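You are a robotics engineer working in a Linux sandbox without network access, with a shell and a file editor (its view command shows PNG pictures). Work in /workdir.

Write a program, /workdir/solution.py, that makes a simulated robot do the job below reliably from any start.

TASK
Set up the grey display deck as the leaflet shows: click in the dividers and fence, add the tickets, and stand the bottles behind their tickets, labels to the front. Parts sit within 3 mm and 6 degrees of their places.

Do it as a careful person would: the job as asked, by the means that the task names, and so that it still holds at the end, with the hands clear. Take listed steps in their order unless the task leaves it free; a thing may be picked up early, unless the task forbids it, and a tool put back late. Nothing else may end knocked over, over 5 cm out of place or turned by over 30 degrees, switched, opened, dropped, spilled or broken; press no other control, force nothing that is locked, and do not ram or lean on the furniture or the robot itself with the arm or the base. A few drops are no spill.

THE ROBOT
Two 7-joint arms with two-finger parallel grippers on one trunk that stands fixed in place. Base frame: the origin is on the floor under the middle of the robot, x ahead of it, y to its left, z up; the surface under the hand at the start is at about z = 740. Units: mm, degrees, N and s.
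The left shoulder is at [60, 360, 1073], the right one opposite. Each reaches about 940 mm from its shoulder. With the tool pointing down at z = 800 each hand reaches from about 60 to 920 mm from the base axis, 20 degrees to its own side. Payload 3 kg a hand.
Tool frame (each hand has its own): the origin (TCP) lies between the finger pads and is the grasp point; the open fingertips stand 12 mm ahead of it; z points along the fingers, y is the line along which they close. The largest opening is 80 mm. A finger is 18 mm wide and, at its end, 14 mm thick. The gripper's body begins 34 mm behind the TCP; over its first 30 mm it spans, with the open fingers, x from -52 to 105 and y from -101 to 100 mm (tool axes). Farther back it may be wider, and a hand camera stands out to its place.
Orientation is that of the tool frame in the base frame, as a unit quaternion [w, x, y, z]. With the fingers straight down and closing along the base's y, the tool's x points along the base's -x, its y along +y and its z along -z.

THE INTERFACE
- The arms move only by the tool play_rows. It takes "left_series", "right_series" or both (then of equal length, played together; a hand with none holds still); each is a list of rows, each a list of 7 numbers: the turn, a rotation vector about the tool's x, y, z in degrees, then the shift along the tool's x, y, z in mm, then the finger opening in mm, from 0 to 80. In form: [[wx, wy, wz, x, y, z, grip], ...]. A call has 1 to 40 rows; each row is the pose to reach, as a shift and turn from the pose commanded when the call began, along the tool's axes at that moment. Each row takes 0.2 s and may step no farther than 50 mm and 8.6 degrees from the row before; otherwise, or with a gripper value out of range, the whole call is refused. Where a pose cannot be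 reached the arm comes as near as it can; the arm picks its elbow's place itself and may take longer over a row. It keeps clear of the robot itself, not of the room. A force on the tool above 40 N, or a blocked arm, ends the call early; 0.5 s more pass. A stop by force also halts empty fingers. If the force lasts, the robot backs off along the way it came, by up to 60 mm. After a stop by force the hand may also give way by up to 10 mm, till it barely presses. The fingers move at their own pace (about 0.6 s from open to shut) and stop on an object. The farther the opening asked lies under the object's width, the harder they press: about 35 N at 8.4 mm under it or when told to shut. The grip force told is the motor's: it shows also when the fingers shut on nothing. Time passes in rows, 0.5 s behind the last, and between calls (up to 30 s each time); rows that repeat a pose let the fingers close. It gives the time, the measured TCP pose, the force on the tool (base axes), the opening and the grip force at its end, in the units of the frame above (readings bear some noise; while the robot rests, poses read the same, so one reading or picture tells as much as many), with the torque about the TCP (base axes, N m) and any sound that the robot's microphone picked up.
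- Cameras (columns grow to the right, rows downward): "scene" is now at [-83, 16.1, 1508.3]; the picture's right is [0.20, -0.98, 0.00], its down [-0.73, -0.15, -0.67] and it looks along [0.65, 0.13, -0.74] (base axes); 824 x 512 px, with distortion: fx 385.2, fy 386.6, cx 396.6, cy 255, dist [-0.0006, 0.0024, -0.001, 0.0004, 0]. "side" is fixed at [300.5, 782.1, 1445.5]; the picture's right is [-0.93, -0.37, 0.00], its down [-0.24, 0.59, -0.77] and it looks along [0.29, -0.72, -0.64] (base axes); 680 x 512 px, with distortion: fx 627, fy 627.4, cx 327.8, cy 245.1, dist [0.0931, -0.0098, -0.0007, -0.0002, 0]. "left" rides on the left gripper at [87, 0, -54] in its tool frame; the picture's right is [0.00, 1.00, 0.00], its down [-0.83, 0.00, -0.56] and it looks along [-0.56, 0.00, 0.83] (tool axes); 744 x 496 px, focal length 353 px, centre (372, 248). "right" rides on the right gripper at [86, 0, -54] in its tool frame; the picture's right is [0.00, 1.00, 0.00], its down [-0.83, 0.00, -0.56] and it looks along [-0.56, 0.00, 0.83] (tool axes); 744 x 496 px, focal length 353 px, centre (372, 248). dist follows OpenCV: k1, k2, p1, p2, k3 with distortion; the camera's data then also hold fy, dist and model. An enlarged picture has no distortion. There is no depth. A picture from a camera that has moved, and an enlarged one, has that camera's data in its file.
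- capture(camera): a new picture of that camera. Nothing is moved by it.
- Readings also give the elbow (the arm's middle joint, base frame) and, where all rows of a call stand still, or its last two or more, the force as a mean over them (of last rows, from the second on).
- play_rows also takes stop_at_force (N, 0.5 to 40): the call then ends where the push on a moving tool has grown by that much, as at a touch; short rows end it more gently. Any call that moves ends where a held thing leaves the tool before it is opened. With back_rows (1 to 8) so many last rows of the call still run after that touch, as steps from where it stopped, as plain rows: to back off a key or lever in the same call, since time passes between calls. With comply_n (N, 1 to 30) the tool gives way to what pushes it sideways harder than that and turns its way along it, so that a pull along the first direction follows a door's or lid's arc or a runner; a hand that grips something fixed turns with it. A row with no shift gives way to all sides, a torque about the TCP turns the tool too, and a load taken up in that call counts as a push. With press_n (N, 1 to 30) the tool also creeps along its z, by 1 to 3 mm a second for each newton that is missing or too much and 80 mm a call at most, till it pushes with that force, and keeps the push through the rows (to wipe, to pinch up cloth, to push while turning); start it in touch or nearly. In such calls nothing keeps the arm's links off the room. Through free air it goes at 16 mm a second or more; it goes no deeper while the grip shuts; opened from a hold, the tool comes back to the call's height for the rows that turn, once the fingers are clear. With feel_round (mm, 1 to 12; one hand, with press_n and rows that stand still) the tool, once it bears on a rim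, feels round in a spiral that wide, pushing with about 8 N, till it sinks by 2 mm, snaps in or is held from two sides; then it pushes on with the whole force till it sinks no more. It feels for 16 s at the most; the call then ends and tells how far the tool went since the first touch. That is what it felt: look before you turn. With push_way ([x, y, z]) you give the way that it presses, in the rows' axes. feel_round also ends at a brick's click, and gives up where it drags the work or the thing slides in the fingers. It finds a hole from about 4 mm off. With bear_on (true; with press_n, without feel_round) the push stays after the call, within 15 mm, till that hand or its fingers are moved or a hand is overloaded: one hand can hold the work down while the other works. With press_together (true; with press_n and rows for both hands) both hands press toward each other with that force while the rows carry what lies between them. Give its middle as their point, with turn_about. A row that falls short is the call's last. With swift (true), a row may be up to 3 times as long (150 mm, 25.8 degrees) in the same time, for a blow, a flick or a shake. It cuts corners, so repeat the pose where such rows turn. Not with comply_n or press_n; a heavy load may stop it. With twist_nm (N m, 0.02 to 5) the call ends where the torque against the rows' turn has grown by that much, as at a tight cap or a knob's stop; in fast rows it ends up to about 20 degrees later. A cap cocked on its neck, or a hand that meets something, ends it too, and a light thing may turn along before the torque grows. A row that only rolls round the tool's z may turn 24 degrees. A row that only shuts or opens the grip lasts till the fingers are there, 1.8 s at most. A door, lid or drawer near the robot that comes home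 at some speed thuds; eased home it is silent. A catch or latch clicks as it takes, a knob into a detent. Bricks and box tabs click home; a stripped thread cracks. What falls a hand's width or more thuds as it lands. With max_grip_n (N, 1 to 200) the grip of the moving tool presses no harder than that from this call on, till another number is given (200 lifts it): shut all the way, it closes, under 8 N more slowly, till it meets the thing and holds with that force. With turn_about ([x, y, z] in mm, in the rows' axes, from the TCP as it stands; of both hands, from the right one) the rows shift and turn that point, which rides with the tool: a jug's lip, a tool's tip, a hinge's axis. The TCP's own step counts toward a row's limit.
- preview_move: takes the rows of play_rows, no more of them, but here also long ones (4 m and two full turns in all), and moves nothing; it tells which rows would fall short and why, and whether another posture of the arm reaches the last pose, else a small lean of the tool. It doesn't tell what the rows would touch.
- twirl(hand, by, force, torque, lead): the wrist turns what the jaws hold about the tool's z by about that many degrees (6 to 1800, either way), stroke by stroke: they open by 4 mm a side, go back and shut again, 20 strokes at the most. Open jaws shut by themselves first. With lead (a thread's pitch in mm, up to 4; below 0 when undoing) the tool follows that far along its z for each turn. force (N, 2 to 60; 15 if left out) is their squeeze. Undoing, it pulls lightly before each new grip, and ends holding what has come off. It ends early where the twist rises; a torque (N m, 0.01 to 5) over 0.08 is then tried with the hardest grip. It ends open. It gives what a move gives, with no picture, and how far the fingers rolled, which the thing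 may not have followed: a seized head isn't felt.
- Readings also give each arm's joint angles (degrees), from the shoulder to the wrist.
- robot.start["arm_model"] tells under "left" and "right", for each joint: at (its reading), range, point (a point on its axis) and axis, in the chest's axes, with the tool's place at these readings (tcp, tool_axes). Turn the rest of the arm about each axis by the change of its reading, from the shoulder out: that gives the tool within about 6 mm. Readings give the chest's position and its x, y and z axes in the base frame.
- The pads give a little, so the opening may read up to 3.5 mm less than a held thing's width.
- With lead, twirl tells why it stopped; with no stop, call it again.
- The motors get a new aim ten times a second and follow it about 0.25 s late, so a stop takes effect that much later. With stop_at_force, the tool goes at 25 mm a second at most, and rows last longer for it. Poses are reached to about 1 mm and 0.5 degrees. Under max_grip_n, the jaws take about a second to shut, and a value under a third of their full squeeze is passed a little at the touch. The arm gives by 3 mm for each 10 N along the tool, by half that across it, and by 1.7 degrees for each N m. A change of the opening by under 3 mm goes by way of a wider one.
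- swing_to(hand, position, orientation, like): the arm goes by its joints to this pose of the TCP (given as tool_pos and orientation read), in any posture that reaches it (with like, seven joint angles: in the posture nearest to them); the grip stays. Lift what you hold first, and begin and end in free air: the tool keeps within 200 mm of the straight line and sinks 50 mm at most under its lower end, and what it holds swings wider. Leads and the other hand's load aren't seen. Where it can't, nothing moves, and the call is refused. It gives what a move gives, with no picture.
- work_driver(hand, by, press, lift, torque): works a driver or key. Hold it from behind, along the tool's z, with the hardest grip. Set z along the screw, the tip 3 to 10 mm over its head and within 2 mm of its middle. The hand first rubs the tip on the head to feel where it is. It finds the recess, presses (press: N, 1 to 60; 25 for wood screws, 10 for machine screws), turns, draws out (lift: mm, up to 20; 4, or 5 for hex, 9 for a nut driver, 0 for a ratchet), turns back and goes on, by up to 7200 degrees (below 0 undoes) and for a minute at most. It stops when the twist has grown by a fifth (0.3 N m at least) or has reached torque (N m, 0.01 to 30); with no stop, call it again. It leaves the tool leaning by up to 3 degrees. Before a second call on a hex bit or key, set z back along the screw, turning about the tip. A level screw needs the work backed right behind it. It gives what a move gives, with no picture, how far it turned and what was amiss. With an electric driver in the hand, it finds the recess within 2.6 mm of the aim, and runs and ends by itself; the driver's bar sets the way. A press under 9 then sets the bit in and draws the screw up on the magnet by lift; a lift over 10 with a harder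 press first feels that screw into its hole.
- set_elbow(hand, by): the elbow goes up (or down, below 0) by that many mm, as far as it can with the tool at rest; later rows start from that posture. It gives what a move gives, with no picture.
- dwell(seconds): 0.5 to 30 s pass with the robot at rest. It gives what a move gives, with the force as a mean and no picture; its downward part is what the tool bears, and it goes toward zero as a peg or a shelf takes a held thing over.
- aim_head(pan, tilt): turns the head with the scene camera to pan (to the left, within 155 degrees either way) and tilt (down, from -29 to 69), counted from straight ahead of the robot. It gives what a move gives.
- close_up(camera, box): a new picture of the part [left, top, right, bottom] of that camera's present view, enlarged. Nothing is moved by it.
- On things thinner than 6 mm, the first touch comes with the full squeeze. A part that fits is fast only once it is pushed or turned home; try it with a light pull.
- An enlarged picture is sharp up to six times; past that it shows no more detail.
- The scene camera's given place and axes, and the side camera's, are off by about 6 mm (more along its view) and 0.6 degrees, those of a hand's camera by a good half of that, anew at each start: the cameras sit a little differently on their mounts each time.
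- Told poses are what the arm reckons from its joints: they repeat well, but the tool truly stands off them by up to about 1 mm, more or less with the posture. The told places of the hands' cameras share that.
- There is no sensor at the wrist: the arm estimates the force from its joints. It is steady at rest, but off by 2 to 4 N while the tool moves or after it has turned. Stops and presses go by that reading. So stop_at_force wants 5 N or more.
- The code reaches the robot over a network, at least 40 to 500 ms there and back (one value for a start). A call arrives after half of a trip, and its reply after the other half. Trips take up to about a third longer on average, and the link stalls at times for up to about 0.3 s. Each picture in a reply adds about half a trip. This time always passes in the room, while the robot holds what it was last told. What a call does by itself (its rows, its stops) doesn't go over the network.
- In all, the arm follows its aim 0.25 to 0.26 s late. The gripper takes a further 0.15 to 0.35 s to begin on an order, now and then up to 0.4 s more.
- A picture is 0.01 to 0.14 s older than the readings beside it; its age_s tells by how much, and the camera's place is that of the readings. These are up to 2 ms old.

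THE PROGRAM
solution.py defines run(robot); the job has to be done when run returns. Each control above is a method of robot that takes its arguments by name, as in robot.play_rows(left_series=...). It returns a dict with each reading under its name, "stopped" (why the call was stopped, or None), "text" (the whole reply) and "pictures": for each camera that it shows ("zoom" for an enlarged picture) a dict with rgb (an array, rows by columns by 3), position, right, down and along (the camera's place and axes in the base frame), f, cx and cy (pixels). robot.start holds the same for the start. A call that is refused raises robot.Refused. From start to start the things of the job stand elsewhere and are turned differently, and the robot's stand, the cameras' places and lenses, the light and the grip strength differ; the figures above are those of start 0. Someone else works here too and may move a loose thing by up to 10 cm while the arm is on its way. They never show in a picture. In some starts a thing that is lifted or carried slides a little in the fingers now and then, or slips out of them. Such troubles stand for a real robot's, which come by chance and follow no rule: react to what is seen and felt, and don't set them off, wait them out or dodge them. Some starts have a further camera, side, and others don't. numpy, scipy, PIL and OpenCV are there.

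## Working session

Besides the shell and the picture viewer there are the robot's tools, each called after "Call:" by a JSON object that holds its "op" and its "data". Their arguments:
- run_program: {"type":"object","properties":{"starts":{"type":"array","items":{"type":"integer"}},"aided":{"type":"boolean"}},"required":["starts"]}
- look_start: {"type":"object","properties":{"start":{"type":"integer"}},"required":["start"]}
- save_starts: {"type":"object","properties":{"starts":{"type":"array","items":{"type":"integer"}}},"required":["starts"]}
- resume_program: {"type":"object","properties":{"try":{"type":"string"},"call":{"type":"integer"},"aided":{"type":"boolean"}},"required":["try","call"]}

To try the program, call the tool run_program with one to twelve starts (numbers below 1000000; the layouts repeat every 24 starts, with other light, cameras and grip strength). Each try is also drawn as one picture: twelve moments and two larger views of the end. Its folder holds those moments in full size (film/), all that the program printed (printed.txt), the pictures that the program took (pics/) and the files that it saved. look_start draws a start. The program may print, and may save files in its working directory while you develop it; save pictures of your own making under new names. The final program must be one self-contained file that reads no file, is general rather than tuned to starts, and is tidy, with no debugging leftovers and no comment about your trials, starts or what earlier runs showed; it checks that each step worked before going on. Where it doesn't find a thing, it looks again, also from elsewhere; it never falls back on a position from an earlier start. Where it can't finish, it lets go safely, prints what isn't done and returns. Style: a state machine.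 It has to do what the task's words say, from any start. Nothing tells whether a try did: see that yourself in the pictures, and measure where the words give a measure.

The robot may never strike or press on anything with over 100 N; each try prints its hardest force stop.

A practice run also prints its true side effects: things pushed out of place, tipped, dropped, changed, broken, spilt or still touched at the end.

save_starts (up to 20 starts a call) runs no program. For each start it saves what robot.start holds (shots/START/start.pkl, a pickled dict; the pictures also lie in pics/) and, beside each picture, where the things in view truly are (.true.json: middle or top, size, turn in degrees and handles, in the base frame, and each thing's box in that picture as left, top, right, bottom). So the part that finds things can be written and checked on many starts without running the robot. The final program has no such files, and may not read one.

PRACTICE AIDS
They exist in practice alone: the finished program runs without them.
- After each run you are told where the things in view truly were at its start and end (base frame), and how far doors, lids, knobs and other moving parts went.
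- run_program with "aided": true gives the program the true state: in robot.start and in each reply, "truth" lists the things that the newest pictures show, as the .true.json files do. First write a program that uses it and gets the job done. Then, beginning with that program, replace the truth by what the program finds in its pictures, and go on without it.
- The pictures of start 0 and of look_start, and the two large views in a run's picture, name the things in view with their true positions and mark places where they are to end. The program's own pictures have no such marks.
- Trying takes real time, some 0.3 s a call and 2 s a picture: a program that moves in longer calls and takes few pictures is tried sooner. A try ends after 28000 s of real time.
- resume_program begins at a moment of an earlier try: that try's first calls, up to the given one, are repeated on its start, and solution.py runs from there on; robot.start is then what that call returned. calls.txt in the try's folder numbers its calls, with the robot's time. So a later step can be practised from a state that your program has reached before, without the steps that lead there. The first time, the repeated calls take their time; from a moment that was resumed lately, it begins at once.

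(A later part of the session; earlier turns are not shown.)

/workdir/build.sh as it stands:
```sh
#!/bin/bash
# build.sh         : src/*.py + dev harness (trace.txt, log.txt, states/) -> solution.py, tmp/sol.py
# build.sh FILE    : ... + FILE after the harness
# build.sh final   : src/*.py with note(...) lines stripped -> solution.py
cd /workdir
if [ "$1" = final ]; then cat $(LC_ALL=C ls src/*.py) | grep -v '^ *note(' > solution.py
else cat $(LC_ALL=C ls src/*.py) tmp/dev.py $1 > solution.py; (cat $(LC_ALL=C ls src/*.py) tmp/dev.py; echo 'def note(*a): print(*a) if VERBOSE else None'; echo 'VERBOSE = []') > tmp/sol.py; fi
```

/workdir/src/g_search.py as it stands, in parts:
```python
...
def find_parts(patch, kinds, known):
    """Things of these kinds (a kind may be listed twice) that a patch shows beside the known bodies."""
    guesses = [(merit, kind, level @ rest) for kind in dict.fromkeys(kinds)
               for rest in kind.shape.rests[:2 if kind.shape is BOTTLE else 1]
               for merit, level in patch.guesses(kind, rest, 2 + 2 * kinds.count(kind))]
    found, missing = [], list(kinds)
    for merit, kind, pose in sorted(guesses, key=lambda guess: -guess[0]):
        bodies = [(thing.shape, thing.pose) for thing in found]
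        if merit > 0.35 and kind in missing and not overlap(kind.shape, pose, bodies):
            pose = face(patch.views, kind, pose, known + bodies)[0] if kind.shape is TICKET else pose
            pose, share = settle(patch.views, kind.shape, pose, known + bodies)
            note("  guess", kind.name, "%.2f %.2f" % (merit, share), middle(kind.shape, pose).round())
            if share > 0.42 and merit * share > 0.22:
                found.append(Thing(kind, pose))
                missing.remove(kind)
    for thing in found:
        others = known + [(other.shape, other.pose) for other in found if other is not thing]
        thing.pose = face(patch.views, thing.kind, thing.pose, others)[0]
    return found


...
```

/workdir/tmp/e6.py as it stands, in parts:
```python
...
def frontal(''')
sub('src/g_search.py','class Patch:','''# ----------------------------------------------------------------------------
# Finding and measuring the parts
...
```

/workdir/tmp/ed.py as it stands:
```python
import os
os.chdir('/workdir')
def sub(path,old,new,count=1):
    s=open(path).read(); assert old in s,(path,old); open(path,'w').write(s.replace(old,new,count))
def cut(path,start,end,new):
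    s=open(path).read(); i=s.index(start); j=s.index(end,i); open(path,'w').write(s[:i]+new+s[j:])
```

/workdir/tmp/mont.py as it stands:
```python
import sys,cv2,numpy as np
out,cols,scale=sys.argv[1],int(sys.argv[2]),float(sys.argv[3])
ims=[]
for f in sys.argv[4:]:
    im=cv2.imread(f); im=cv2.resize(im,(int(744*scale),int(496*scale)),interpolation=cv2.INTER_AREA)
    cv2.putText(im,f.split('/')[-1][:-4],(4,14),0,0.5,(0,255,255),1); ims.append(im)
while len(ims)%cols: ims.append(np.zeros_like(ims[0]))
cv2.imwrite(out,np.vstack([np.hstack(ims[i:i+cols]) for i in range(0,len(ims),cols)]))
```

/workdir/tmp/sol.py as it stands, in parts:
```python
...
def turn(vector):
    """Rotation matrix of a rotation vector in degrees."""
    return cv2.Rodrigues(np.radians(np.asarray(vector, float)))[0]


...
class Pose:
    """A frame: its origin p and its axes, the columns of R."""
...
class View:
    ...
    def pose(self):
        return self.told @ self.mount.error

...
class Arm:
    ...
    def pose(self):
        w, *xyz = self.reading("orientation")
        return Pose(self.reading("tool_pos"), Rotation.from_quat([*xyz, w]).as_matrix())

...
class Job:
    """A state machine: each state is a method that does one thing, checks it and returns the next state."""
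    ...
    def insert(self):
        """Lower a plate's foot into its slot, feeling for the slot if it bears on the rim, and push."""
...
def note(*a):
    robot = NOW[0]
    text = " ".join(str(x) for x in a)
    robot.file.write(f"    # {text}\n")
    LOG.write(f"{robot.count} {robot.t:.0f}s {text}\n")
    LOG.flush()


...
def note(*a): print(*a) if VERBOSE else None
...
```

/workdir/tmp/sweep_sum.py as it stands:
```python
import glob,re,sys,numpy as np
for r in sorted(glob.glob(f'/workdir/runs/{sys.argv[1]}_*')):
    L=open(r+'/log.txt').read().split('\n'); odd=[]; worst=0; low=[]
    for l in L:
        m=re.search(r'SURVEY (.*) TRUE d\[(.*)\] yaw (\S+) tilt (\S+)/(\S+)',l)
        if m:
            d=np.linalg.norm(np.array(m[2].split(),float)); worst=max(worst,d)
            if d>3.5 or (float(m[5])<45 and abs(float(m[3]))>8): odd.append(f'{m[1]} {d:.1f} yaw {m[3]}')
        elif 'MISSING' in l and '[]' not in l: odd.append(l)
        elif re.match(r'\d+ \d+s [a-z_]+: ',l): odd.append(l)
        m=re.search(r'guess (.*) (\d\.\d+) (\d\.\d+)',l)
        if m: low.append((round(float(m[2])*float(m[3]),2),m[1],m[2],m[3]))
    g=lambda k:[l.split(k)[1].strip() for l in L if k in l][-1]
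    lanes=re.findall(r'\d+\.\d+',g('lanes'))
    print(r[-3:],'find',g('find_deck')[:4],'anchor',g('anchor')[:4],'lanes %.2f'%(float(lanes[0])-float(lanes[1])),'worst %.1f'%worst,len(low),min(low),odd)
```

Call:
{"op": "run_program", "data": {"starts": [217,218,219,220,221,222,223,224,225,226,227,228], "aided": true}}

```text
start 217: the program ran to its end; ended at 110 s after 45 calls; force stops 0; side effects: none; picture: runs/032_start217/film.png
truly, at the start (base frame, mm): pine price ticket middle [540.0, -15.0, 759.0], turned 112.0 degrees; small pine disinfectant bottle middle [597.0, 176.0, 762.0], turned -84.0 degrees; small pine disinfectant bottle middle [627.0, 366.0, 763.0], turned -87.0 degrees; whitener price ticket middle [483.0, -56.0, 759.0], turned -76.0 degrees; small fabric whitener bottle middle [580.0, 266.0, 762.0], turned -91.0 degrees; small fabric whitener bottle middle [470.0, -180.0, 762.0], turned -178.0 degrees; rose price ticket middle [547.0, 72.0, 759.0], turned -86.0 degrees; small rose floor cleaner bottle middle [787.0, 315.0, 763.0], turned -169.0 degrees; small rose floor cleaner bottle middle [748.0, 186.0, 811.0], turned 40.0 degrees; lane divider middle [734.0, -182.0, 769.0], turned -95.0 degrees; lane divider middle [594.0, -196.0, 769.0], turned -61.0 degrees; front fence middle [721.0, -307.0, 756.0], turned -1.0 degrees; thumb nut middle [680.0, 443.0, 747.0], turned 90.0 degrees; shelf display leaflet middle [914.0, 5.0, 873.0], turned -91.0 degrees
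truly, at the end (base frame, mm): pine price ticket middle [540.0, -15.0, 759.0], turned 112.0 degrees; small pine disinfectant bottle middle [597.0, 176.0, 762.0], turned -84.0 degrees; small pine disinfectant bottle middle [627.0, 366.0, 763.0], turned -87.0 degrees; whitener price ticket middle [483.0, -56.0, 759.0], turned -76.0 degrees; small fabric whitener bottle middle [580.0, 266.0, 762.0], turned -91.0 degrees; small fabric whitener bottle middle [470.0, -180.0, 762.0], turned -178.0 degrees; rose price ticket middle [547.0, 72.0, 759.0], turned -86.0 degrees; small rose floor cleaner bottle middle [787.0, 315.0, 763.0], turned -169.0 degrees; small rose floor cleaner bottle middle [748.0, 186.0, 811.0], turned 40.0 degrees; lane divider middle [734.0, -182.0, 769.0], turned -95.0 degrees; lane divider middle [594.0, -196.0, 769.0], turned -61.0 degrees; front fence middle [721.0, -307.0, 756.0], turned -1.0 degrees; offer peg middle [560.0, 508.0, 752.0], turned 90.0 degrees; drink mix name block middle [560.0, 595.0, 756.0], turned -85.0 degrees; offer peg middle [620.0, 508.0, 752.0], turned 90.0 degrees; pine name block middle [632.0, 595.0, 756.0], turned -88.0 degrees

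start 218: the program ran to its end; ended at 105 s after 44 calls; force stops 0; side effects: none; picture: runs/032_start218/film.png
truly, at the start (base frame, mm): pine price ticket middle [577.0, 127.0, 759.0], turned -168.0 degrees; small pine disinfectant bottle middle [665.0, 260.0, 762.0], turned -92.0 degrees; small pine disinfectant bottle middle [682.0, 465.0, 763.0], turned -85.0 degrees; whitener price ticket middle [648.0, -86.0, 759.0], turned -130.0 degrees; small fabric whitener bottle middle [681.0, 376.0, 762.0], turned -89.0 degrees; small fabric whitener bottle middle [571.0, -118.0, 762.0], turned -177.0 degrees; rose price ticket middle [598.0, 180.0, 759.0], turned -91.0 degrees; small rose floor cleaner bottle middle [889.0, 434.0, 763.0], turned 149.0 degrees; small rose floor cleaner bottle middle [795.0, 291.0, 811.0], turned 45.0 degrees; lane divider middle [742.0, -66.0, 769.0], turned -110.0 degrees; lane divider middle [769.0, -120.0, 769.0], turned -87.0 degrees; front fence middle [753.0, -216.0, 756.0], turned -27.0 degrees
truly, at the end (base frame, mm): pine price ticket middle [577.0, 127.0, 759.0], turned -168.0 degrees; small pine disinfectant bottle middle [665.0, 260.0, 762.0], turned -92.0 degrees; small pine disinfectant bottle middle [682.0, 465.0, 763.0], turned -85.0 degrees; whitener price ticket middle [648.0, -86.0, 759.0], turned -130.0 degrees; small fabric whitener bottle middle [681.0, 376.0, 762.0], turned -89.0 degrees; small fabric whitener bottle middle [571.0, -118.0, 762.0], turned -177.0 degrees; rose price ticket middle [598.0, 180.0, 759.0], turned -91.0 degrees; small rose floor cleaner bottle middle [889.0, 434.0, 763.0], turned 149.0 degrees; small rose floor cleaner bottle middle [795.0,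 291.0, 811.0], turned 45.0 degrees; lane divider middle [742.0, -66.0, 769.0], turned -110.0 degrees; lane divider middle [769.0, -120.0, 769.0], turned -87.0 degrees; front fence middle [753.0, -216.0, 756.0], turned -27.0 degrees; offer peg middle [610.0, 608.0, 752.0], turned 90.0 degrees

start 219: the program ran to its end; ended at 102 s after 43 calls; force stops 0; side effects: none; picture: runs/032_start219/film.png
truly, at the start (base frame, mm): pine price ticket middle [559.0, 139.0, 759.0], turned -152.0 degrees; small pine disinfectant bottle middle [627.0, 322.0, 762.0], turned -92.0 degrees; small pine disinfectant bottle middle [608.0, 525.0, 763.0], turned -83.0 degrees; whitener price ticket middle [582.0, 55.0, 759.0], turned -80.0 degrees; small fabric whitener bottle middle [648.0, 416.0, 762.0], turned -86.0 degrees; small fabric whitener bottle middle [601.0, -64.0, 762.0], turned -179.0 degrees; rose price ticket middle [598.0, 207.0, 759.0], turned -93.0 degrees; small rose floor cleaner bottle middle [874.0, 481.0, 763.0], turned -173.0 degrees; small rose floor cleaner bottle middle [779.0, 392.0, 811.0], turned 165.0 degrees; lane divider middle [718.0, -14.0, 769.0], turned -95.0 degrees; lane divider middle [726.0, -66.0, 769.0], turned -101.0 degrees; front fence middle [843.0, -148.0, 756.0], turned 24.0 degrees
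truly, at the end (base frame, mm): pine price ticket middle [559.0, 139.0, 759.0], turned -152.0 degrees; small pine disinfectant bottle middle [627.0, 322.0, 762.0], turned -92.0 degrees; small pine disinfectant bottle middle [608.0, 525.0, 763.0], turned -83.0 degrees; whitener price ticket middle [582.0, 55.0, 759.0], turned -80.0 degrees; small fabric whitener bottle middle [648.0, 416.0, 762.0], turned -86.0 degrees; small fabric whitener bottle middle [601.0, -64.0, 762.0], turned -179.0 degrees; rose price ticket middle [598.0, 207.0, 759.0], turned -93.0 degrees; small rose floor cleaner bottle middle [874.0, 481.0, 763.0], turned -173.0 degrees; small rose floor cleaner bottle middle [779.0, 392.0, 811.0], turned 165.0 degrees; lane divider middle [718.0, -14.0, 769.0], turned -95.0 degrees; lane divider middle [726.0, -66.0, 769.0], turned -101.0 degrees; front fence middle [843.0, -148.0, 756.0], turned 24.0 degrees; offer peg middle [610.0, 658.0, 752.0], turned 90.0 degrees

start 220: the program ran to its end; ended at 101 s after 44 calls; force stops 0; side effects: none; picture: runs/032_start220/film.png
truly, at the start (base frame, mm): pine price ticket middle [523.0, 74.0, 759.0], turned -61.0 degrees; small pine disinfectant bottle middle [621.0, 220.0, 762.0], turned -92.0 degrees; small pine disinfectant bottle middle [622.0, 414.0, 763.0], turned -91.0 degrees; whitener price ticket middle [557.0, -51.0, 759.0], turned -92.0 degrees; small fabric whitener bottle middle [592.0, 325.0, 762.0], turned -85.0 degrees; small fabric whitener bottle middle [454.0, -64.0, 762.0], turned -160.0 degrees; rose price ticket middle [534.0, 146.0, 759.0], turned -151.0 degrees; small rose floor cleaner bottle middle [843.0, 372.0, 763.0], turned 171.0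 degrees; small rose floor cleaner bottle middle [757.0, 243.0, 811.0], turned 44.0 degrees; lane divider middle [645.0, -113.0, 769.0], turned -99.0 degrees; lane divider middle [601.0, -169.0, 769.0], turned -76.0 degrees; front fence middle [704.0, -264.0, 756.0], turned -27.0 degrees; thumb nut middle [680.0, 493.0, 747.0], turned 90.0 degrees; offer peg middle [560.0, 558.0, 752.0], turned 90.0 degrees; offer peg middle [620.0, 558.0, 752.0], turned 90.0 degrees
truly, at the end (base frame, mm): pine price ticket middle [523.0, 74.0, 759.0], turned -61.0 degrees; small pine disinfectant bottle middle [621.0, 220.0, 762.0], turned -92.0 degrees; small pine disinfectant bottle middle [622.0, 414.0, 763.0], turned -91.0 degrees; whitener price ticket middle [557.0, -51.0, 759.0], turned -92.0 degrees; small fabric whitener bottle middle [592.0, 325.0, 762.0], turned -85.0 degrees; small fabric whitener bottle middle [454.0, -64.0, 762.0], turned -160.0 degrees; rose price ticket middle [534.0, 146.0, 759.0], turned -151.0 degrees; small rose floor cleaner bottle middle [843.0, 372.0, 763.0], turned 171.0 degrees; small rose floor cleaner bottle middle [757.0, 243.0, 811.0], turned 44.0 degrees; lane divider middle [645.0, -113.0, 769.0], turned -99.0 degrees; lane divider middle [601.0, -169.0, 769.0], turned -76.0 degrees; front fence middle [704.0, -264.0, 756.0], turned -27.0 degrees; offer peg middle [560.0, 558.0, 752.0], turned 90.0 degrees; drink mix name block middle [560.0, 645.0, 756.0], turned -85.0 degrees; offer peg middle [620.0, 558.0, 752.0], turned 90.0 degrees

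start 221: the program ran to its end; ended at 106 s after 45 calls; force stops 0; side effects: none; picture: runs/032_start221/film.png
truly, at the start (base frame, mm): pine price ticket middle [572.0, 95.0, 759.0], turned -37.0 degrees; small pine disinfectant bottle middle [634.0, 285.0, 762.0], turned -92.0 degrees; small pine disinfectant bottle middle [696.0, 470.0, 763.0], turned -81.0 degrees; whitener price ticket middle [656.0, -85.0, 759.0], turned -77.0 degrees; small fabric whitener bottle middle [675.0, 364.0, 762.0], turned -91.0 degrees; small fabric whitener bottle middle [557.0, -141.0, 762.0], turned 158.0 degrees; rose price ticket middle [569.0, 176.0, 759.0], turned 20.0 degrees; small rose floor cleaner bottle middle [897.0, 426.0, 763.0], turned -159.0 degrees; small rose floor cleaner bottle middle [802.0, 294.0, 811.0], turned 41.0 degrees; lane divider middle [768.0, -68.0, 769.0], turned -79.0 degrees; lane divider middle [752.0, -118.0, 769.0], turned -88.0 degrees; front fence middle [828.0, -199.0, 756.0], turned -7.0 degrees; offer peg middle [610.0, 608.0, 752.0], turned 90.0 degrees; thumb nut middle [730.0, 543.0, 747.0], turned 90.0 degrees
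truly, at the end (base frame, mm): pine price ticket middle [572.0, 95.0, 759.0], turned -37.0 degrees; small pine disinfectant bottle middle [634.0, 285.0, 762.0], turned -92.0 degrees; small pine disinfectant bottle middle [696.0, 470.0, 763.0], turned -81.0 degrees; whitener price ticket middle [656.0, -85.0, 759.0], turned -77.0 degrees; small fabric whitener bottle middle [675.0, 364.0, 762.0], turned -91.0 degrees; small fabric whitener bottle middle [557.0, -141.0, 762.0], turned 158.0 degrees; rose price ticket middle [569.0, 176.0, 759.0], turned 20.0 degrees; small rose floor cleaner bottle middle [897.0, 426.0, 763.0], turned -159.0 degrees; small rose floor cleaner bottle middle [802.0, 294.0, 811.0], turned 41.0 degrees; lane divider middle [768.0, -68.0, 769.0], turned -79.0 degrees; lane divider middle [752.0, -118.0, 769.0], turned -88.0 degrees; front fence middle [828.0, -199.0, 756.0], turned -7.0 degrees; offer peg middle [610.0, 608.0, 752.0], turned 90.0 degrees

start 222: the program ran to its end; ended at 105 s after 44 calls; force stops 0; side effects: none; picture: runs/032_start222/film.png
truly, at the start (base frame, mm): pine price ticket middle [565.0, 93.0, 759.0], turned -117.0 degrees; small pine disinfectant bottle middle [681.0, 293.0, 762.0], turned -89.0 degrees; small pine disinfectant bottle middle [683.0, 446.0, 763.0], turned -89.0 degrees; whitener price ticket middle [563.0, -5.0, 759.0], turned -81.0 degrees; small fabric whitener bottle middle [675.0, 364.0, 762.0], turned -91.0 degrees; small fabric whitener bottle middle [564.0, -147.0, 762.0], turned -179.0 degrees; rose price ticket middle [514.0, 100.0, 759.0], turned -66.0 degrees; small rose floor cleaner bottle middle [825.0, 419.0, 763.0], turned -172.0 degrees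; small rose floor cleaner bottle middle [807.0, 286.0, 811.0], turned 45.0 degrees; lane divider middle [732.0, -61.0, 769.0], turned -91.0 degrees; lane divider middle [779.0, -123.0, 769.0], turned -73.0 degrees; front fence middle [841.0, -201.0, 756.0], turned 12.0 degrees; offer peg middle [610.0, 608.0, 752.0], turned 90.0 degrees
truly, at the end (base frame, mm): pine price ticket middle [565.0, 93.0, 759.0], turned -117.0 degrees; small pine disinfectant bottle middle [681.0, 293.0, 762.0], turned -89.0 degrees; small pine disinfectant bottle middle [683.0, 446.0, 763.0], turned -89.0 degrees; whitener price ticket middle [563.0, -5.0, 759.0], turned -81.0 degrees; small fabric whitener bottle middle [675.0, 364.0, 762.0], turned -91.0 degrees; small fabric whitener bottle middle [564.0, -147.0, 762.0], turned -179.0 degrees; rose price ticket middle [514.0, 100.0, 759.0], turned -66.0 degrees; small rose floor cleaner bottle middle [825.0, 419.0, 763.0], turned -172.0 degrees; small rose floor cleaner bottle middle [807.0, 286.0, 811.0], turned 45.0 degrees; lane divider middle [732.0, -61.0, 769.0], turned -91.0 degrees; lane divider middle [779.0, -123.0, 769.0], turned -73.0 degrees; front fence middle [841.0, -201.0, 756.0], turned 12.0 degrees; offer peg middle [610.0, 608.0, 752.0], turned 90.0 degrees

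start 223: the program ran to its end; ended at 109 s after 43 calls; force stops 0; side effects: none; picture: runs/032_start223/film.png
truly, at the start (base frame, mm): pine price ticket middle [559.0, 40.0, 759.0], turned -72.0 degrees; small pine disinfectant bottle middle [681.0, 293.0, 762.0], turned -89.0 degrees; small pine disinfectant bottle middle [655.0, 450.0, 763.0], turned -97.0 degrees; whitener price ticket middle [600.0, 80.0, 759.0], turned -81.0 degrees; small fabric whitener bottle middle [675.0, 364.0, 762.0], turned -91.0 degrees; small fabric whitener bottle middle [546.0, -117.0, 762.0], turned 162.0 degrees; rose price ticket middle [555.0, 170.0, 759.0], turned 140.0 degrees; small rose floor cleaner bottle middle [893.0, 424.0, 763.0], turned -156.0 degrees; small rose floor cleaner bottle middle [803.0, 283.0, 811.0], turned 44.0 degrees; lane divider middle [776.0, -72.0, 769.0], turned -102.0 degrees; lane divider middle [722.0, -115.0, 769.0], turned -92.0 degrees; front fence middle [762.0, -189.0, 756.0], turned 20.0 degrees
truly, at the end (base frame, mm): pine price ticket middle [559.0, 40.0, 759.0], turned -72.0 degrees; small pine disinfectant bottle middle [681.0, 293.0, 762.0], turned -89.0 degrees; small pine disinfectant bottle middle [655.0, 450.0, 763.0], turned -97.0 degrees; whitener price ticket middle [600.0, 80.0, 759.0], turned -81.0 degrees; small fabric whitener bottle middle [675.0, 364.0, 762.0], turned -91.0 degrees; small fabric whitener bottle middle [546.0, -117.0, 762.0], turned 162.0 degrees; rose price ticket middle [555.0, 170.0, 759.0], turned 140.0 degrees; small rose floor cleaner bottle middle [893.0, 424.0, 763.0], turned -156.0 degrees; small rose floor cleaner bottle middle [803.0, 283.0, 811.0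], turned 44.0 degrees; lane divider middle [776.0, -72.0, 769.0], turned -102.0 degrees; lane divider middle [722.0, -115.0, 769.0], turned -92.0 degrees; front fence middle [762.0, -189.0, 756.0], turned 20.0 degrees; offer peg middle [610.0, 608.0, 752.0], turned 90.0 degrees

start 224: the program ran to its end; ended at 103 s after 44 calls; force stops 0; side effects: none; picture: runs/032_start224/film.png
truly, at the start (base frame, mm): pine price ticket middle [592.0, 86.0, 759.0], turned -67.0 degrees; small pine disinfectant bottle middle [668.0, 234.0, 762.0], turned -86.0 degrees; small pine disinfectant bottle middle [656.0, 413.0, 763.0], turned -105.0 degrees; whitener price ticket middle [583.0, -68.0, 759.0], turned -74.0 degrees; small fabric whitener bottle middle [676.0, 314.0, 762.0], turned -91.0 degrees; small fabric whitener bottle middle [490.0, -64.0, 762.0], turned 148.0 degrees; rose price ticket middle [617.0, 157.0, 759.0], turned 125.0 degrees; small rose floor cleaner bottle middle [807.0, 385.0, 763.0], turned 170.0 degrees; small rose floor cleaner bottle middle [801.0, 226.0, 811.0], turned 49.0 degrees; lane divider middle [696.0, -109.0, 769.0], turned -111.0 degrees; lane divider middle [778.0, -161.0, 769.0], turned -88.0 degrees; front fence middle [763.0, -224.0, 756.0], turned 9.0 degrees; thumb nut middle [730.0, 493.0, 747.0], turned 90.0 degrees; offer peg middle [610.0, 558.0, 752.0], turned 90.0 degrees; offer peg middle [670.0, 558.0, 752.0], turned 90.0 degrees; thumb nut middle [760.0, 555.0, 747.0], turned 90.0 degrees
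truly, at the end (base frame, mm): pine price ticket middle [592.0, 86.0, 759.0], turned -67.0 degrees; small pine disinfectant bottle middle [668.0, 234.0, 762.0], turned -86.0 degrees; small pine disinfectant bottle middle [656.0, 413.0, 763.0], turned -105.0 degrees; whitener price ticket middle [583.0, -68.0, 759.0], turned -74.0 degrees; small fabric whitener bottle middle [676.0, 314.0, 762.0], turned -91.0 degrees; small fabric whitener bottle middle [490.0, -64.0, 762.0], turned 148.0 degrees; rose price ticket middle [617.0, 157.0, 759.0], turned 125.0 degrees; small rose floor cleaner bottle middle [807.0, 385.0, 763.0], turned 170.0 degrees; small rose floor cleaner bottle middle [801.0, 226.0, 811.0], turned 49.0 degrees; lane divider middle [696.0, -109.0, 769.0], turned -111.0 degrees; lane divider middle [778.0, -161.0, 769.0], turned -88.0 degrees; front fence middle [763.0, -224.0, 756.0], turned 9.0 degrees; offer peg middle [610.0, 558.0, 752.0], turned 90.0 degrees; drink mix name block middle [610.0, 645.0, 756.0], turned -85.0 degrees

start 225: the program ran to its end; ended at 105 s after 43 calls; force stops 0; side effects: none; picture: runs/032_start225/film.png
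truly, at the start (base frame, mm): pine price ticket middle [546.0, 42.0, 759.0], turned -98.0 degrees; small pine disinfectant bottle middle [625.0, 236.0, 762.0], turned -94.0 degrees; small pine disinfectant bottle middle [586.0, 417.0, 763.0], turned -88.0 degrees; whitener price ticket middle [560.0, -19.0, 759.0], turned 149.0 degrees; small fabric whitener bottle middle [636.0, 325.0, 762.0], turned -84.0 degrees; small fabric whitener bottle middle [490.0, -144.0, 762.0], turned 151.0 degrees; rose price ticket middle [563.0, 137.0, 759.0], turned 136.0 degrees; small rose floor cleaner bottle middle [832.0, 358.0, 763.0], turned 178.0 degrees; small rose floor cleaner bottle middle [755.0, 235.0, 811.0], turned 40.0 degrees; lane divider middle [677.0, -113.0, 769.0], turned -90.0 degrees; lane divider middle [690.0, -171.0, 769.0], turned -109.0 degrees; front fence middle [610.0, -253.0, 756.0], turned -2.0 degrees; thumb nut middle [680.0, 493.0, 747.0], turned 90.0 degrees; shelf display leaflet middle [918.0, 25.0, 873.0], turned -92.0 degrees
truly, at the end (base frame, mm): pine price ticket middle [546.0, 42.0, 759.0], turned -98.0 degrees; small pine disinfectant bottle middle [625.0, 236.0, 762.0], turned -94.0 degrees; small pine disinfectant bottle middle [586.0, 417.0, 763.0], turned -88.0 degrees; whitener price ticket middle [560.0, -19.0, 759.0], turned 149.0 degrees; small fabric whitener bottle middle [636.0, 325.0, 762.0], turned -84.0 degrees; small fabric whitener bottle middle [490.0, -144.0, 762.0], turned 151.0 degrees; rose price ticket middle [563.0, 137.0, 759.0], turned 136.0 degrees; small rose floor cleaner bottle middle [832.0, 358.0, 763.0], turned 178.0 degrees; small rose floor cleaner bottle middle [755.0, 235.0, 811.0],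 turned 40.0 degrees; lane divider middle [677.0, -113.0, 769.0], turned -90.0 degrees; lane divider middle [690.0, -171.0, 769.0], turned -109.0 degrees; front fence middle [610.0, -253.0, 756.0], turned -2.0 degrees; offer peg middle [560.0, 558.0, 752.0], turned 90.0 degrees; drink mix name block middle [560.0, 645.0, 756.0], turned -85.0 degrees; offer peg middle [620.0, 558.0, 752.0], turned 90.0 degrees

start 226: the program ran to its end; ended at 105 s after 43 calls; force stops 0; side effects: none; picture: runs/032_start226/film.png
truly, at the start (base frame, mm): pine price ticket middle [590.0, -76.0, 759.0], turned -65.0 degrees; small pine disinfectant bottle middle [681.0, 143.0, 762.0], turned -89.0 degrees; small pine disinfectant bottle middle [668.0, 315.0, 763.0], turned -92.0 degrees; whitener price ticket middle [595.0, -149.0, 759.0], turned -104.0 degrees; small fabric whitener bottle middle [682.0, 222.0, 762.0], turned -97.0 degrees; small fabric whitener bottle middle [511.0, -159.0, 762.0], turned -174.0 degrees; rose price ticket middle [554.0, 1.0, 759.0], turned -161.0 degrees; small rose floor cleaner bottle middle [900.0, 261.0, 763.0], turned 169.0 degrees; small rose floor cleaner bottle middle [806.0, 151.0, 811.0], turned 42.0 degrees; lane divider middle [689.0, -218.0, 769.0], turned -114.0 degrees; lane divider middle [751.0, -287.0, 769.0], turned -91.0 degrees; front fence middle [703.0, -321.0, 756.0], turned 3.0 degrees; offer peg middle [610.0, 458.0, 752.0], turned 90.0 degrees; thumb nut middle [730.0, 393.0, 747.0], turned 90.0 degrees; offer peg middle [670.0, 458.0, 752.0], turned 90.0 degrees; thumb nut middle [760.0, 455.0, 747.0], turned 90.0 degrees
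truly, at the end (base frame, mm): pine price ticket middle [590.0, -76.0, 759.0], turned -65.0 degrees; small pine disinfectant bottle middle [681.0, 143.0, 762.0], turned -89.0 degrees; small pine disinfectant bottle middle [668.0, 315.0, 763.0], turned -92.0 degrees; whitener price ticket middle [595.0, -149.0, 759.0], turned -104.0 degrees; small fabric whitener bottle middle [682.0, 222.0, 762.0], turned -97.0 degrees; small fabric whitener bottle middle [511.0, -159.0, 762.0], turned -174.0 degrees; rose price ticket middle [554.0, 1.0, 759.0], turned -161.0 degrees; small rose floor cleaner bottle middle [900.0, 261.0, 763.0], turned 169.0 degrees; small rose floor cleaner bottle middle [806.0, 151.0, 811.0], turned 42.0 degrees; lane divider middle [689.0, -218.0, 769.0], turned -114.0 degrees; lane divider middle [751.0, -287.0, 769.0], turned -91.0 degrees; front fence middle [703.0, -321.0, 756.0], turned 3.0 degrees; drink mix name block middle [610.0, 545.0, 756.0], turned -85.0 degrees; offer peg middle [610.0, 458.0, 752.0], turned 90.0 degrees

start 227: the program ran to its end; ended at 108 s after 44 calls; force stops 0; side effects: none; picture: runs/032_start227/film.png
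truly, at the start (base frame, mm): pine price ticket middle [524.0, 136.0, 759.0], turned -95.0 degrees; small pine disinfectant bottle middle [570.0, 279.0, 762.0], turned -95.0 degrees; small pine disinfectant bottle middle [620.0, 458.0, 763.0], turned -89.0 degrees; whitener price ticket middle [539.0, 27.0, 759.0], turned -34.0 degrees; small fabric whitener bottle middle [619.0, 368.0, 762.0], turned -90.0 degrees; small fabric whitener bottle middle [461.0, -41.0, 762.0], turned -177.0 degrees; rose price ticket middle [480.0, 191.0, 759.0], turned 0.0 degrees; small rose floor cleaner bottle middle [845.0, 425.0, 763.0], turned -156.0 degrees; small rose floor cleaner bottle middle [719.0, 286.0, 811.0], turned 55.0 degrees; lane divider middle [647.0, -69.0, 769.0], turned -116.0 degrees; lane divider middle [737.0, -136.0, 769.0], turned -92.0 degrees; front fence middle [738.0, -208.0, 756.0], turned -26.0 degrees; thumb nut middle [680.0, 543.0, 747.0], turned 90.0 degrees; offer peg middle [560.0, 608.0, 752.0], turned 90.0 degrees; offer peg middle [620.0, 608.0, 752.0], turned 90.0 degrees
truly, at the end (base frame, mm): pine price ticket middle [524.0, 136.0, 759.0], turned -95.0 degrees; small pine disinfectant bottle middle [570.0, 279.0, 762.0], turned -95.0 degrees; small pine disinfectant bottle middle [620.0, 458.0, 763.0], turned -89.0 degrees; whitener price ticket middle [539.0, 27.0, 759.0], turned -34.0 degrees; small fabric whitener bottle middle [619.0, 368.0, 762.0], turned -90.0 degrees; small fabric whitener bottle middle [461.0, -41.0, 762.0], turned -177.0 degrees; rose price ticket middle [480.0, 191.0, 759.0], turned 0.0 degrees; small rose floor cleaner bottle middle [845.0, 425.0, 763.0], turned -156.0 degrees; small rose floor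 cleaner bottle middle [719.0, 286.0, 811.0], turned 55.0 degrees; lane divider middle [647.0, -69.0, 769.0], turned -116.0 degrees; lane divider middle [737.0, -136.0, 769.0], turned -92.0 degrees; front fence middle [738.0, -208.0, 756.0], turned -26.0 degrees; offer peg middle [560.0, 608.0, 752.0], turned 90.0 degrees; drink mix name block middle [560.0, 695.0, 756.0], turned -85.0 degrees; offer peg middle [620.0, 608.0, 752.0], turned 90.0 degrees

start 228: the program ran to its end; ended at 101 s after 43 calls; force stops 0; side effects: none; picture: runs/032_start228/film.png
truly, at the start (base frame, mm): pine price ticket middle [522.0, 9.0, 759.0], turned -63.0 degrees; small pine disinfectant bottle middle [600.0, 184.0, 762.0], turned -84.0 degrees; small pine disinfectant bottle middle [620.0, 351.0, 763.0], turned -97.0 degrees; whitener price ticket middle [563.0, -114.0, 759.0], turned -150.0 degrees; small fabric whitener bottle middle [626.0, 264.0, 762.0], turned -91.0 degrees; small fabric whitener bottle middle [448.0, -127.0, 762.0], turned -164.0 degrees; rose price ticket middle [510.0, 99.0, 759.0], turned -80.0 degrees; small rose floor cleaner bottle middle [857.0, 316.0, 763.0], turned 157.0 degrees; small rose floor cleaner bottle middle [755.0, 185.0, 811.0], turned 40.0 degrees; lane divider middle [721.0, -169.0, 769.0], turned -85.0 degrees; lane divider middle [624.0, -238.0, 769.0], turned -92.0 degrees; front fence middle [769.0, -302.0, 756.0], turned 6.0 degrees; thumb nut middle [680.0, 443.0, 747.0], turned 90.0 degrees; offer peg middle [620.0, 508.0, 752.0], turned 90.0 degrees; offer peg middle [560.0, 508.0, 752.0], turned 90.0 degrees; thumb nut middle [710.0, 505.0, 747.0], turned 90.0 degrees
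truly, at the end (base frame, mm): pine price ticket middle [522.0, 9.0, 759.0], turned -63.0 degrees; small pine disinfectant bottle middle [600.0, 184.0, 762.0], turned -84.0 degrees; small pine disinfectant bottle middle [620.0, 351.0, 763.0], turned -97.0 degrees; whitener price ticket middle [563.0, -114.0, 759.0], turned -150.0 degrees; small fabric whitener bottle middle [626.0, 264.0, 762.0], turned -91.0 degrees; small fabric whitener bottle middle [448.0, -127.0, 762.0], turned -164.0 degrees; rose price ticket middle [510.0, 99.0, 759.0], turned -80.0 degrees; small rose floor cleaner bottle middle [857.0, 316.0, 763.0], turned 157.0 degrees; small rose floor cleaner bottle middle [755.0, 185.0, 811.0], turned 40.0 degrees; lane divider middle [721.0, -169.0, 769.0], turned -85.0 degrees; lane divider middle [624.0, -238.0, 769.0], turned -92.0 degrees; front fence middle [769.0, -302.0, 756.0], turned 6.0 degrees; offer peg middle [560.0, 508.0, 752.0], turned 90.0 degrees; drink mix name block middle [560.0, 595.0, 756.0], turned -85.0 degrees; offer peg middle [620.0, 508.0, 752.0], turned 90.0 degrees; pine name block middle [632.0, 595.0, 756.0], turned -88.0 degrees
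```

```bash
cd /workdir && python3 tmp/sweep_sum.py 032
```

```text
217 find 0.65 anchor 0.99 lanes 3.04 worst 2.4 12 (0.44, 'divider', '0.67', '0.65') []
218 find 0.67 anchor 0.99 lanes 2.53 worst 2.0 12 (0.44, 'pine ticket', '0.54', '0.82') []
219 find 0.63 anchor 0.97 lanes 3.15 worst 3.2 12 (0.29, 'whitener bottle', '0.70', '0.42') []
220 find 0.66 anchor 0.99 lanes 2.19 worst 2.3 12 (0.36, 'divider', '0.49', '0.73') []
221 find 0.69 anchor 0.98 lanes 2.75 worst 2.3 12 (0.4, 'pine ticket', '0.62', '0.64') []
222 find 0.67 anchor 0.98 lanes 2.83 worst 4.0 13 (0.1, 'whitener bottle', '0.37', '0.28') ['pine bottle 4.0 yaw 91', 'rose bottle 4.0 yaw 90', 'fence 3.7 yaw -0', "44 102s MISSING ['whitener bottle']"]
223 find 0.64 anchor 0.99 lanes 2.61 worst 2.0 12 (0.47, 'pine bottle', '0.95', '0.50') []
224 find 0.62 anchor 0.93 lanes 3.43 worst 3.6 12 (0.42, 'divider', '0.60', '0.70') ['pine bottle 3.6 yaw 92']
225 find 0.63 anchor 0.97 lanes 2.14 worst 1.7 12 (0.42, 'pine bottle', '0.66', '0.64') []
226 find 0.66 anchor 0.99 lanes 2.50 worst 1.6 12 (0.38, 'divider', '0.61', '0.63') []
227 find 0.69 anchor 0.98 lanes 2.93 worst 3.6 12 (0.43, 'divider', '0.61', '0.71') ['pine bottle 3.6 yaw 94']
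228 find 0.69 anchor 0.98 lanes 3.35 worst 1.1 12 (0.44, 'divider', '0.60', '0.73') []
```

```bash
cd /workdir && cut -c1-150 runs/032_start222/log.txt | head -32; python3 tmp/mont.py tmp/o.png 4 0.5 $(ls runs/032_start222/pics/0[0-4]*_left.png | tail -n +2) $(ls runs/032_start222/pics/00*_zoom.png)
```

```text
3 6s find_deck 0.67 [639.6  94.8 758.    0.    0.    0. ]
39 86s floor 757.0 759.0188147694141 -0.4947992572081709 [-2.9  2.4  7.2]
40 87s deck [637.3 101.3 757.    0.    0.    0.1] [ 1.  -1.7 -0. ]
43 102s anchor 0.9870410367170627
44 102s lanes (np.float64(5.267402054741979), ('pine', 'whitener', 'rose')) (np.float64(2.4406863081094343), ('rose', 'whitener', 'pine'))
44 102s   guess whitener bottle 1.46 0.38 [674. 365. 762.]
44 102s   guess whitener bottle 1.34 0.70 [ 563. -146.  762.]
44 102s   guess pine bottle 1.16 0.47 [679. 294. 761.]
44 102s   guess pine bottle 1.03 0.46 [681. 449. 762.]
44 102s   guess rose bottle 0.94 0.50 [807. 287. 810.]
44 102s   guess rose bottle 0.81 0.69 [823. 422. 763.]
44 102s   guess whitener ticket 0.80 0.72 [562.  -4. 758.]
44 102s   guess rose ticket 0.75 0.79 [513. 101. 758.]
44 102s   guess fence 0.72 0.48 [ 841. -197.  756.]
44 102s   guess divider 0.71 0.51 [731. -61. 768.]
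44 102s   guess divider 0.66 0.51 [ 779. -123.  769.]
44 102s   guess pine ticket 0.61 0.62 [564.  94. 758.]
44 102s   guess whitener bottle 0.37 0.28 [639. 365. 763.]
44 102s SURVEY whitener bottle TRUE d[ 1.  -1.1  0.3] yaw -91 tilt 91/90.0
44 102s SURVEY pine bottle TRUE d[ 1.6 -1.3  0.5] yaw -90 tilt 91/90.0
44 102s SURVEY pine bottle TRUE d[ 1.6 -3.5  1. ] yaw 91 tilt 91/90.0
44 102s SURVEY rose bottle TRUE d[-0.4 -1.4  1. ] yaw 0 tilt 0/0.0
44 102s SURVEY rose bottle TRUE d[ 2.4 -3.2  0.2] yaw 90 tilt 91/90.0
44 102s SURVEY whitener ticket TRUE d[ 1.2 -1.3  1.2] yaw -0 tilt 0/0.0
44 102s SURVEY rose ticket TRUE d[ 0.9 -1.3  1.2] yaw -0 tilt 0/0.0
44 102s SURVEY fence TRUE d[ 0.4 -3.6  0.5] yaw -0 tilt 0/0.0
44 102s SURVEY divider TRUE d[ 0.5 -0.3  1. ] yaw -0 tilt 0/0.0
44 102s SURVEY divider TRUE d[ 0.4 -0.4 -0.1] yaw 1 tilt 0/0.0
44 102s SURVEY pine ticket TRUE d[ 1.1 -0.8  0.6] yaw -0 tilt 0/0.0
44 102s MISSING ['whitener bottle']
44 102s END real 312 s cpu 47 s
```

View /workdir/tmp/o.png

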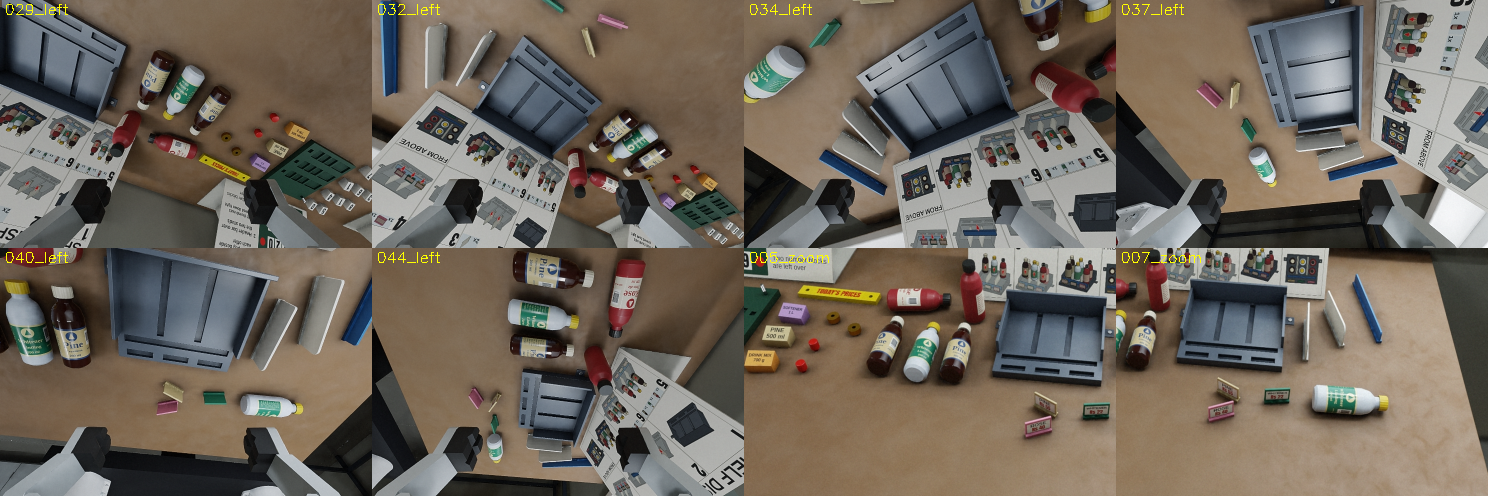

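```bash
cd /workdir && grep -H " guess " runs/0[123]*/log.txt | awk '{for(i=1;i<=NF;i++) if($i ~ /^[0-9]\.[0-9][0-9]$/){m=$i;s=$(i+1);break}; if(s<=0.45) print substr($1,6,14), $4,$5, m, s, $(NF-2),$(NF-1)}' | sort -k4 | tail -32; grep -h " sight " runs/02[3-9]*/log.txt | awk '{print $4}' | sort -n | awk '{a[NR]=$1} END{print NR; for(i=1;i<=24;i++) printf "%s ", a[i]; print a[int(NR*0.05)], a[int(NR*0.5)]}'
```

```text
032_start222/l whitener bottle 0.37 0.28 [639. 365.
025_start68/lo whitener bottle 0.38 0.27 [527. -70.
020_start11/lo whitener bottle 0.38 0.38 [459. -6.
018_start5/log whitener ticket 0.42 0.42 [665. -46.
029_start130/l pine bottle 0.56 0.35 [722. 145.
032_start219/l whitener bottle 0.70 0.42 [601. -63.
029_start147/l whitener bottle 0.70 0.44 [602. -66.
020_start11/lo whitener bottle 0.71 0.40 [462. -40.
031_start200/l pine bottle 0.73 0.24 [582. 230.
025_start68/lo whitener bottle 0.82 0.40 529. -103.
021_start21/lo rose bottle 0.84 0.43 [748. 267.
031_start213/l rose bottle 0.86 0.44 [748. 268.
025_start68/lo pine bottle 1.19 0.44 [631. 280.
032_start222/l whitener bottle 1.46 0.38 [674. 365.
820
the the 0.01 0.35 0.35 0.42 0.43 0.45 0.48 0.48 0.48 0.49 0.49 0.49 0.49 0.49 0.49 0.50 0.50 0.52 0.52 0.53 0.53 0.54 0.58 0.82
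```

```bash
cd /workdir && python3 - <<'E'
import sys; sys.path.insert(0,'tmp')
from ed import *
sub('src/g_search.py','if share > 0.42 and merit * share > 0.22','if share > 0.36 and merit * share > 0.22')
E
cat > tmp/exp_flip.py <<'E'


SWEEP = open("/workdir/tmp/sweep.txt").read()
plain_read = Job.read_leaflet


def read_and_flip(self):
    state = plain_read(self)
    for thing in self.world.loose:
        if thing.kind.name == "rose bottle" and thing.pose.lean < 5:
            thing.pose = thing.pose @ Pose(R=turn(Z * 150))
            note("DROP label belief turned")
    return state


Job.read_leaflet = read_and_flip
E
./build.sh tmp/exp_flip.py
```

```text
(no output)
```

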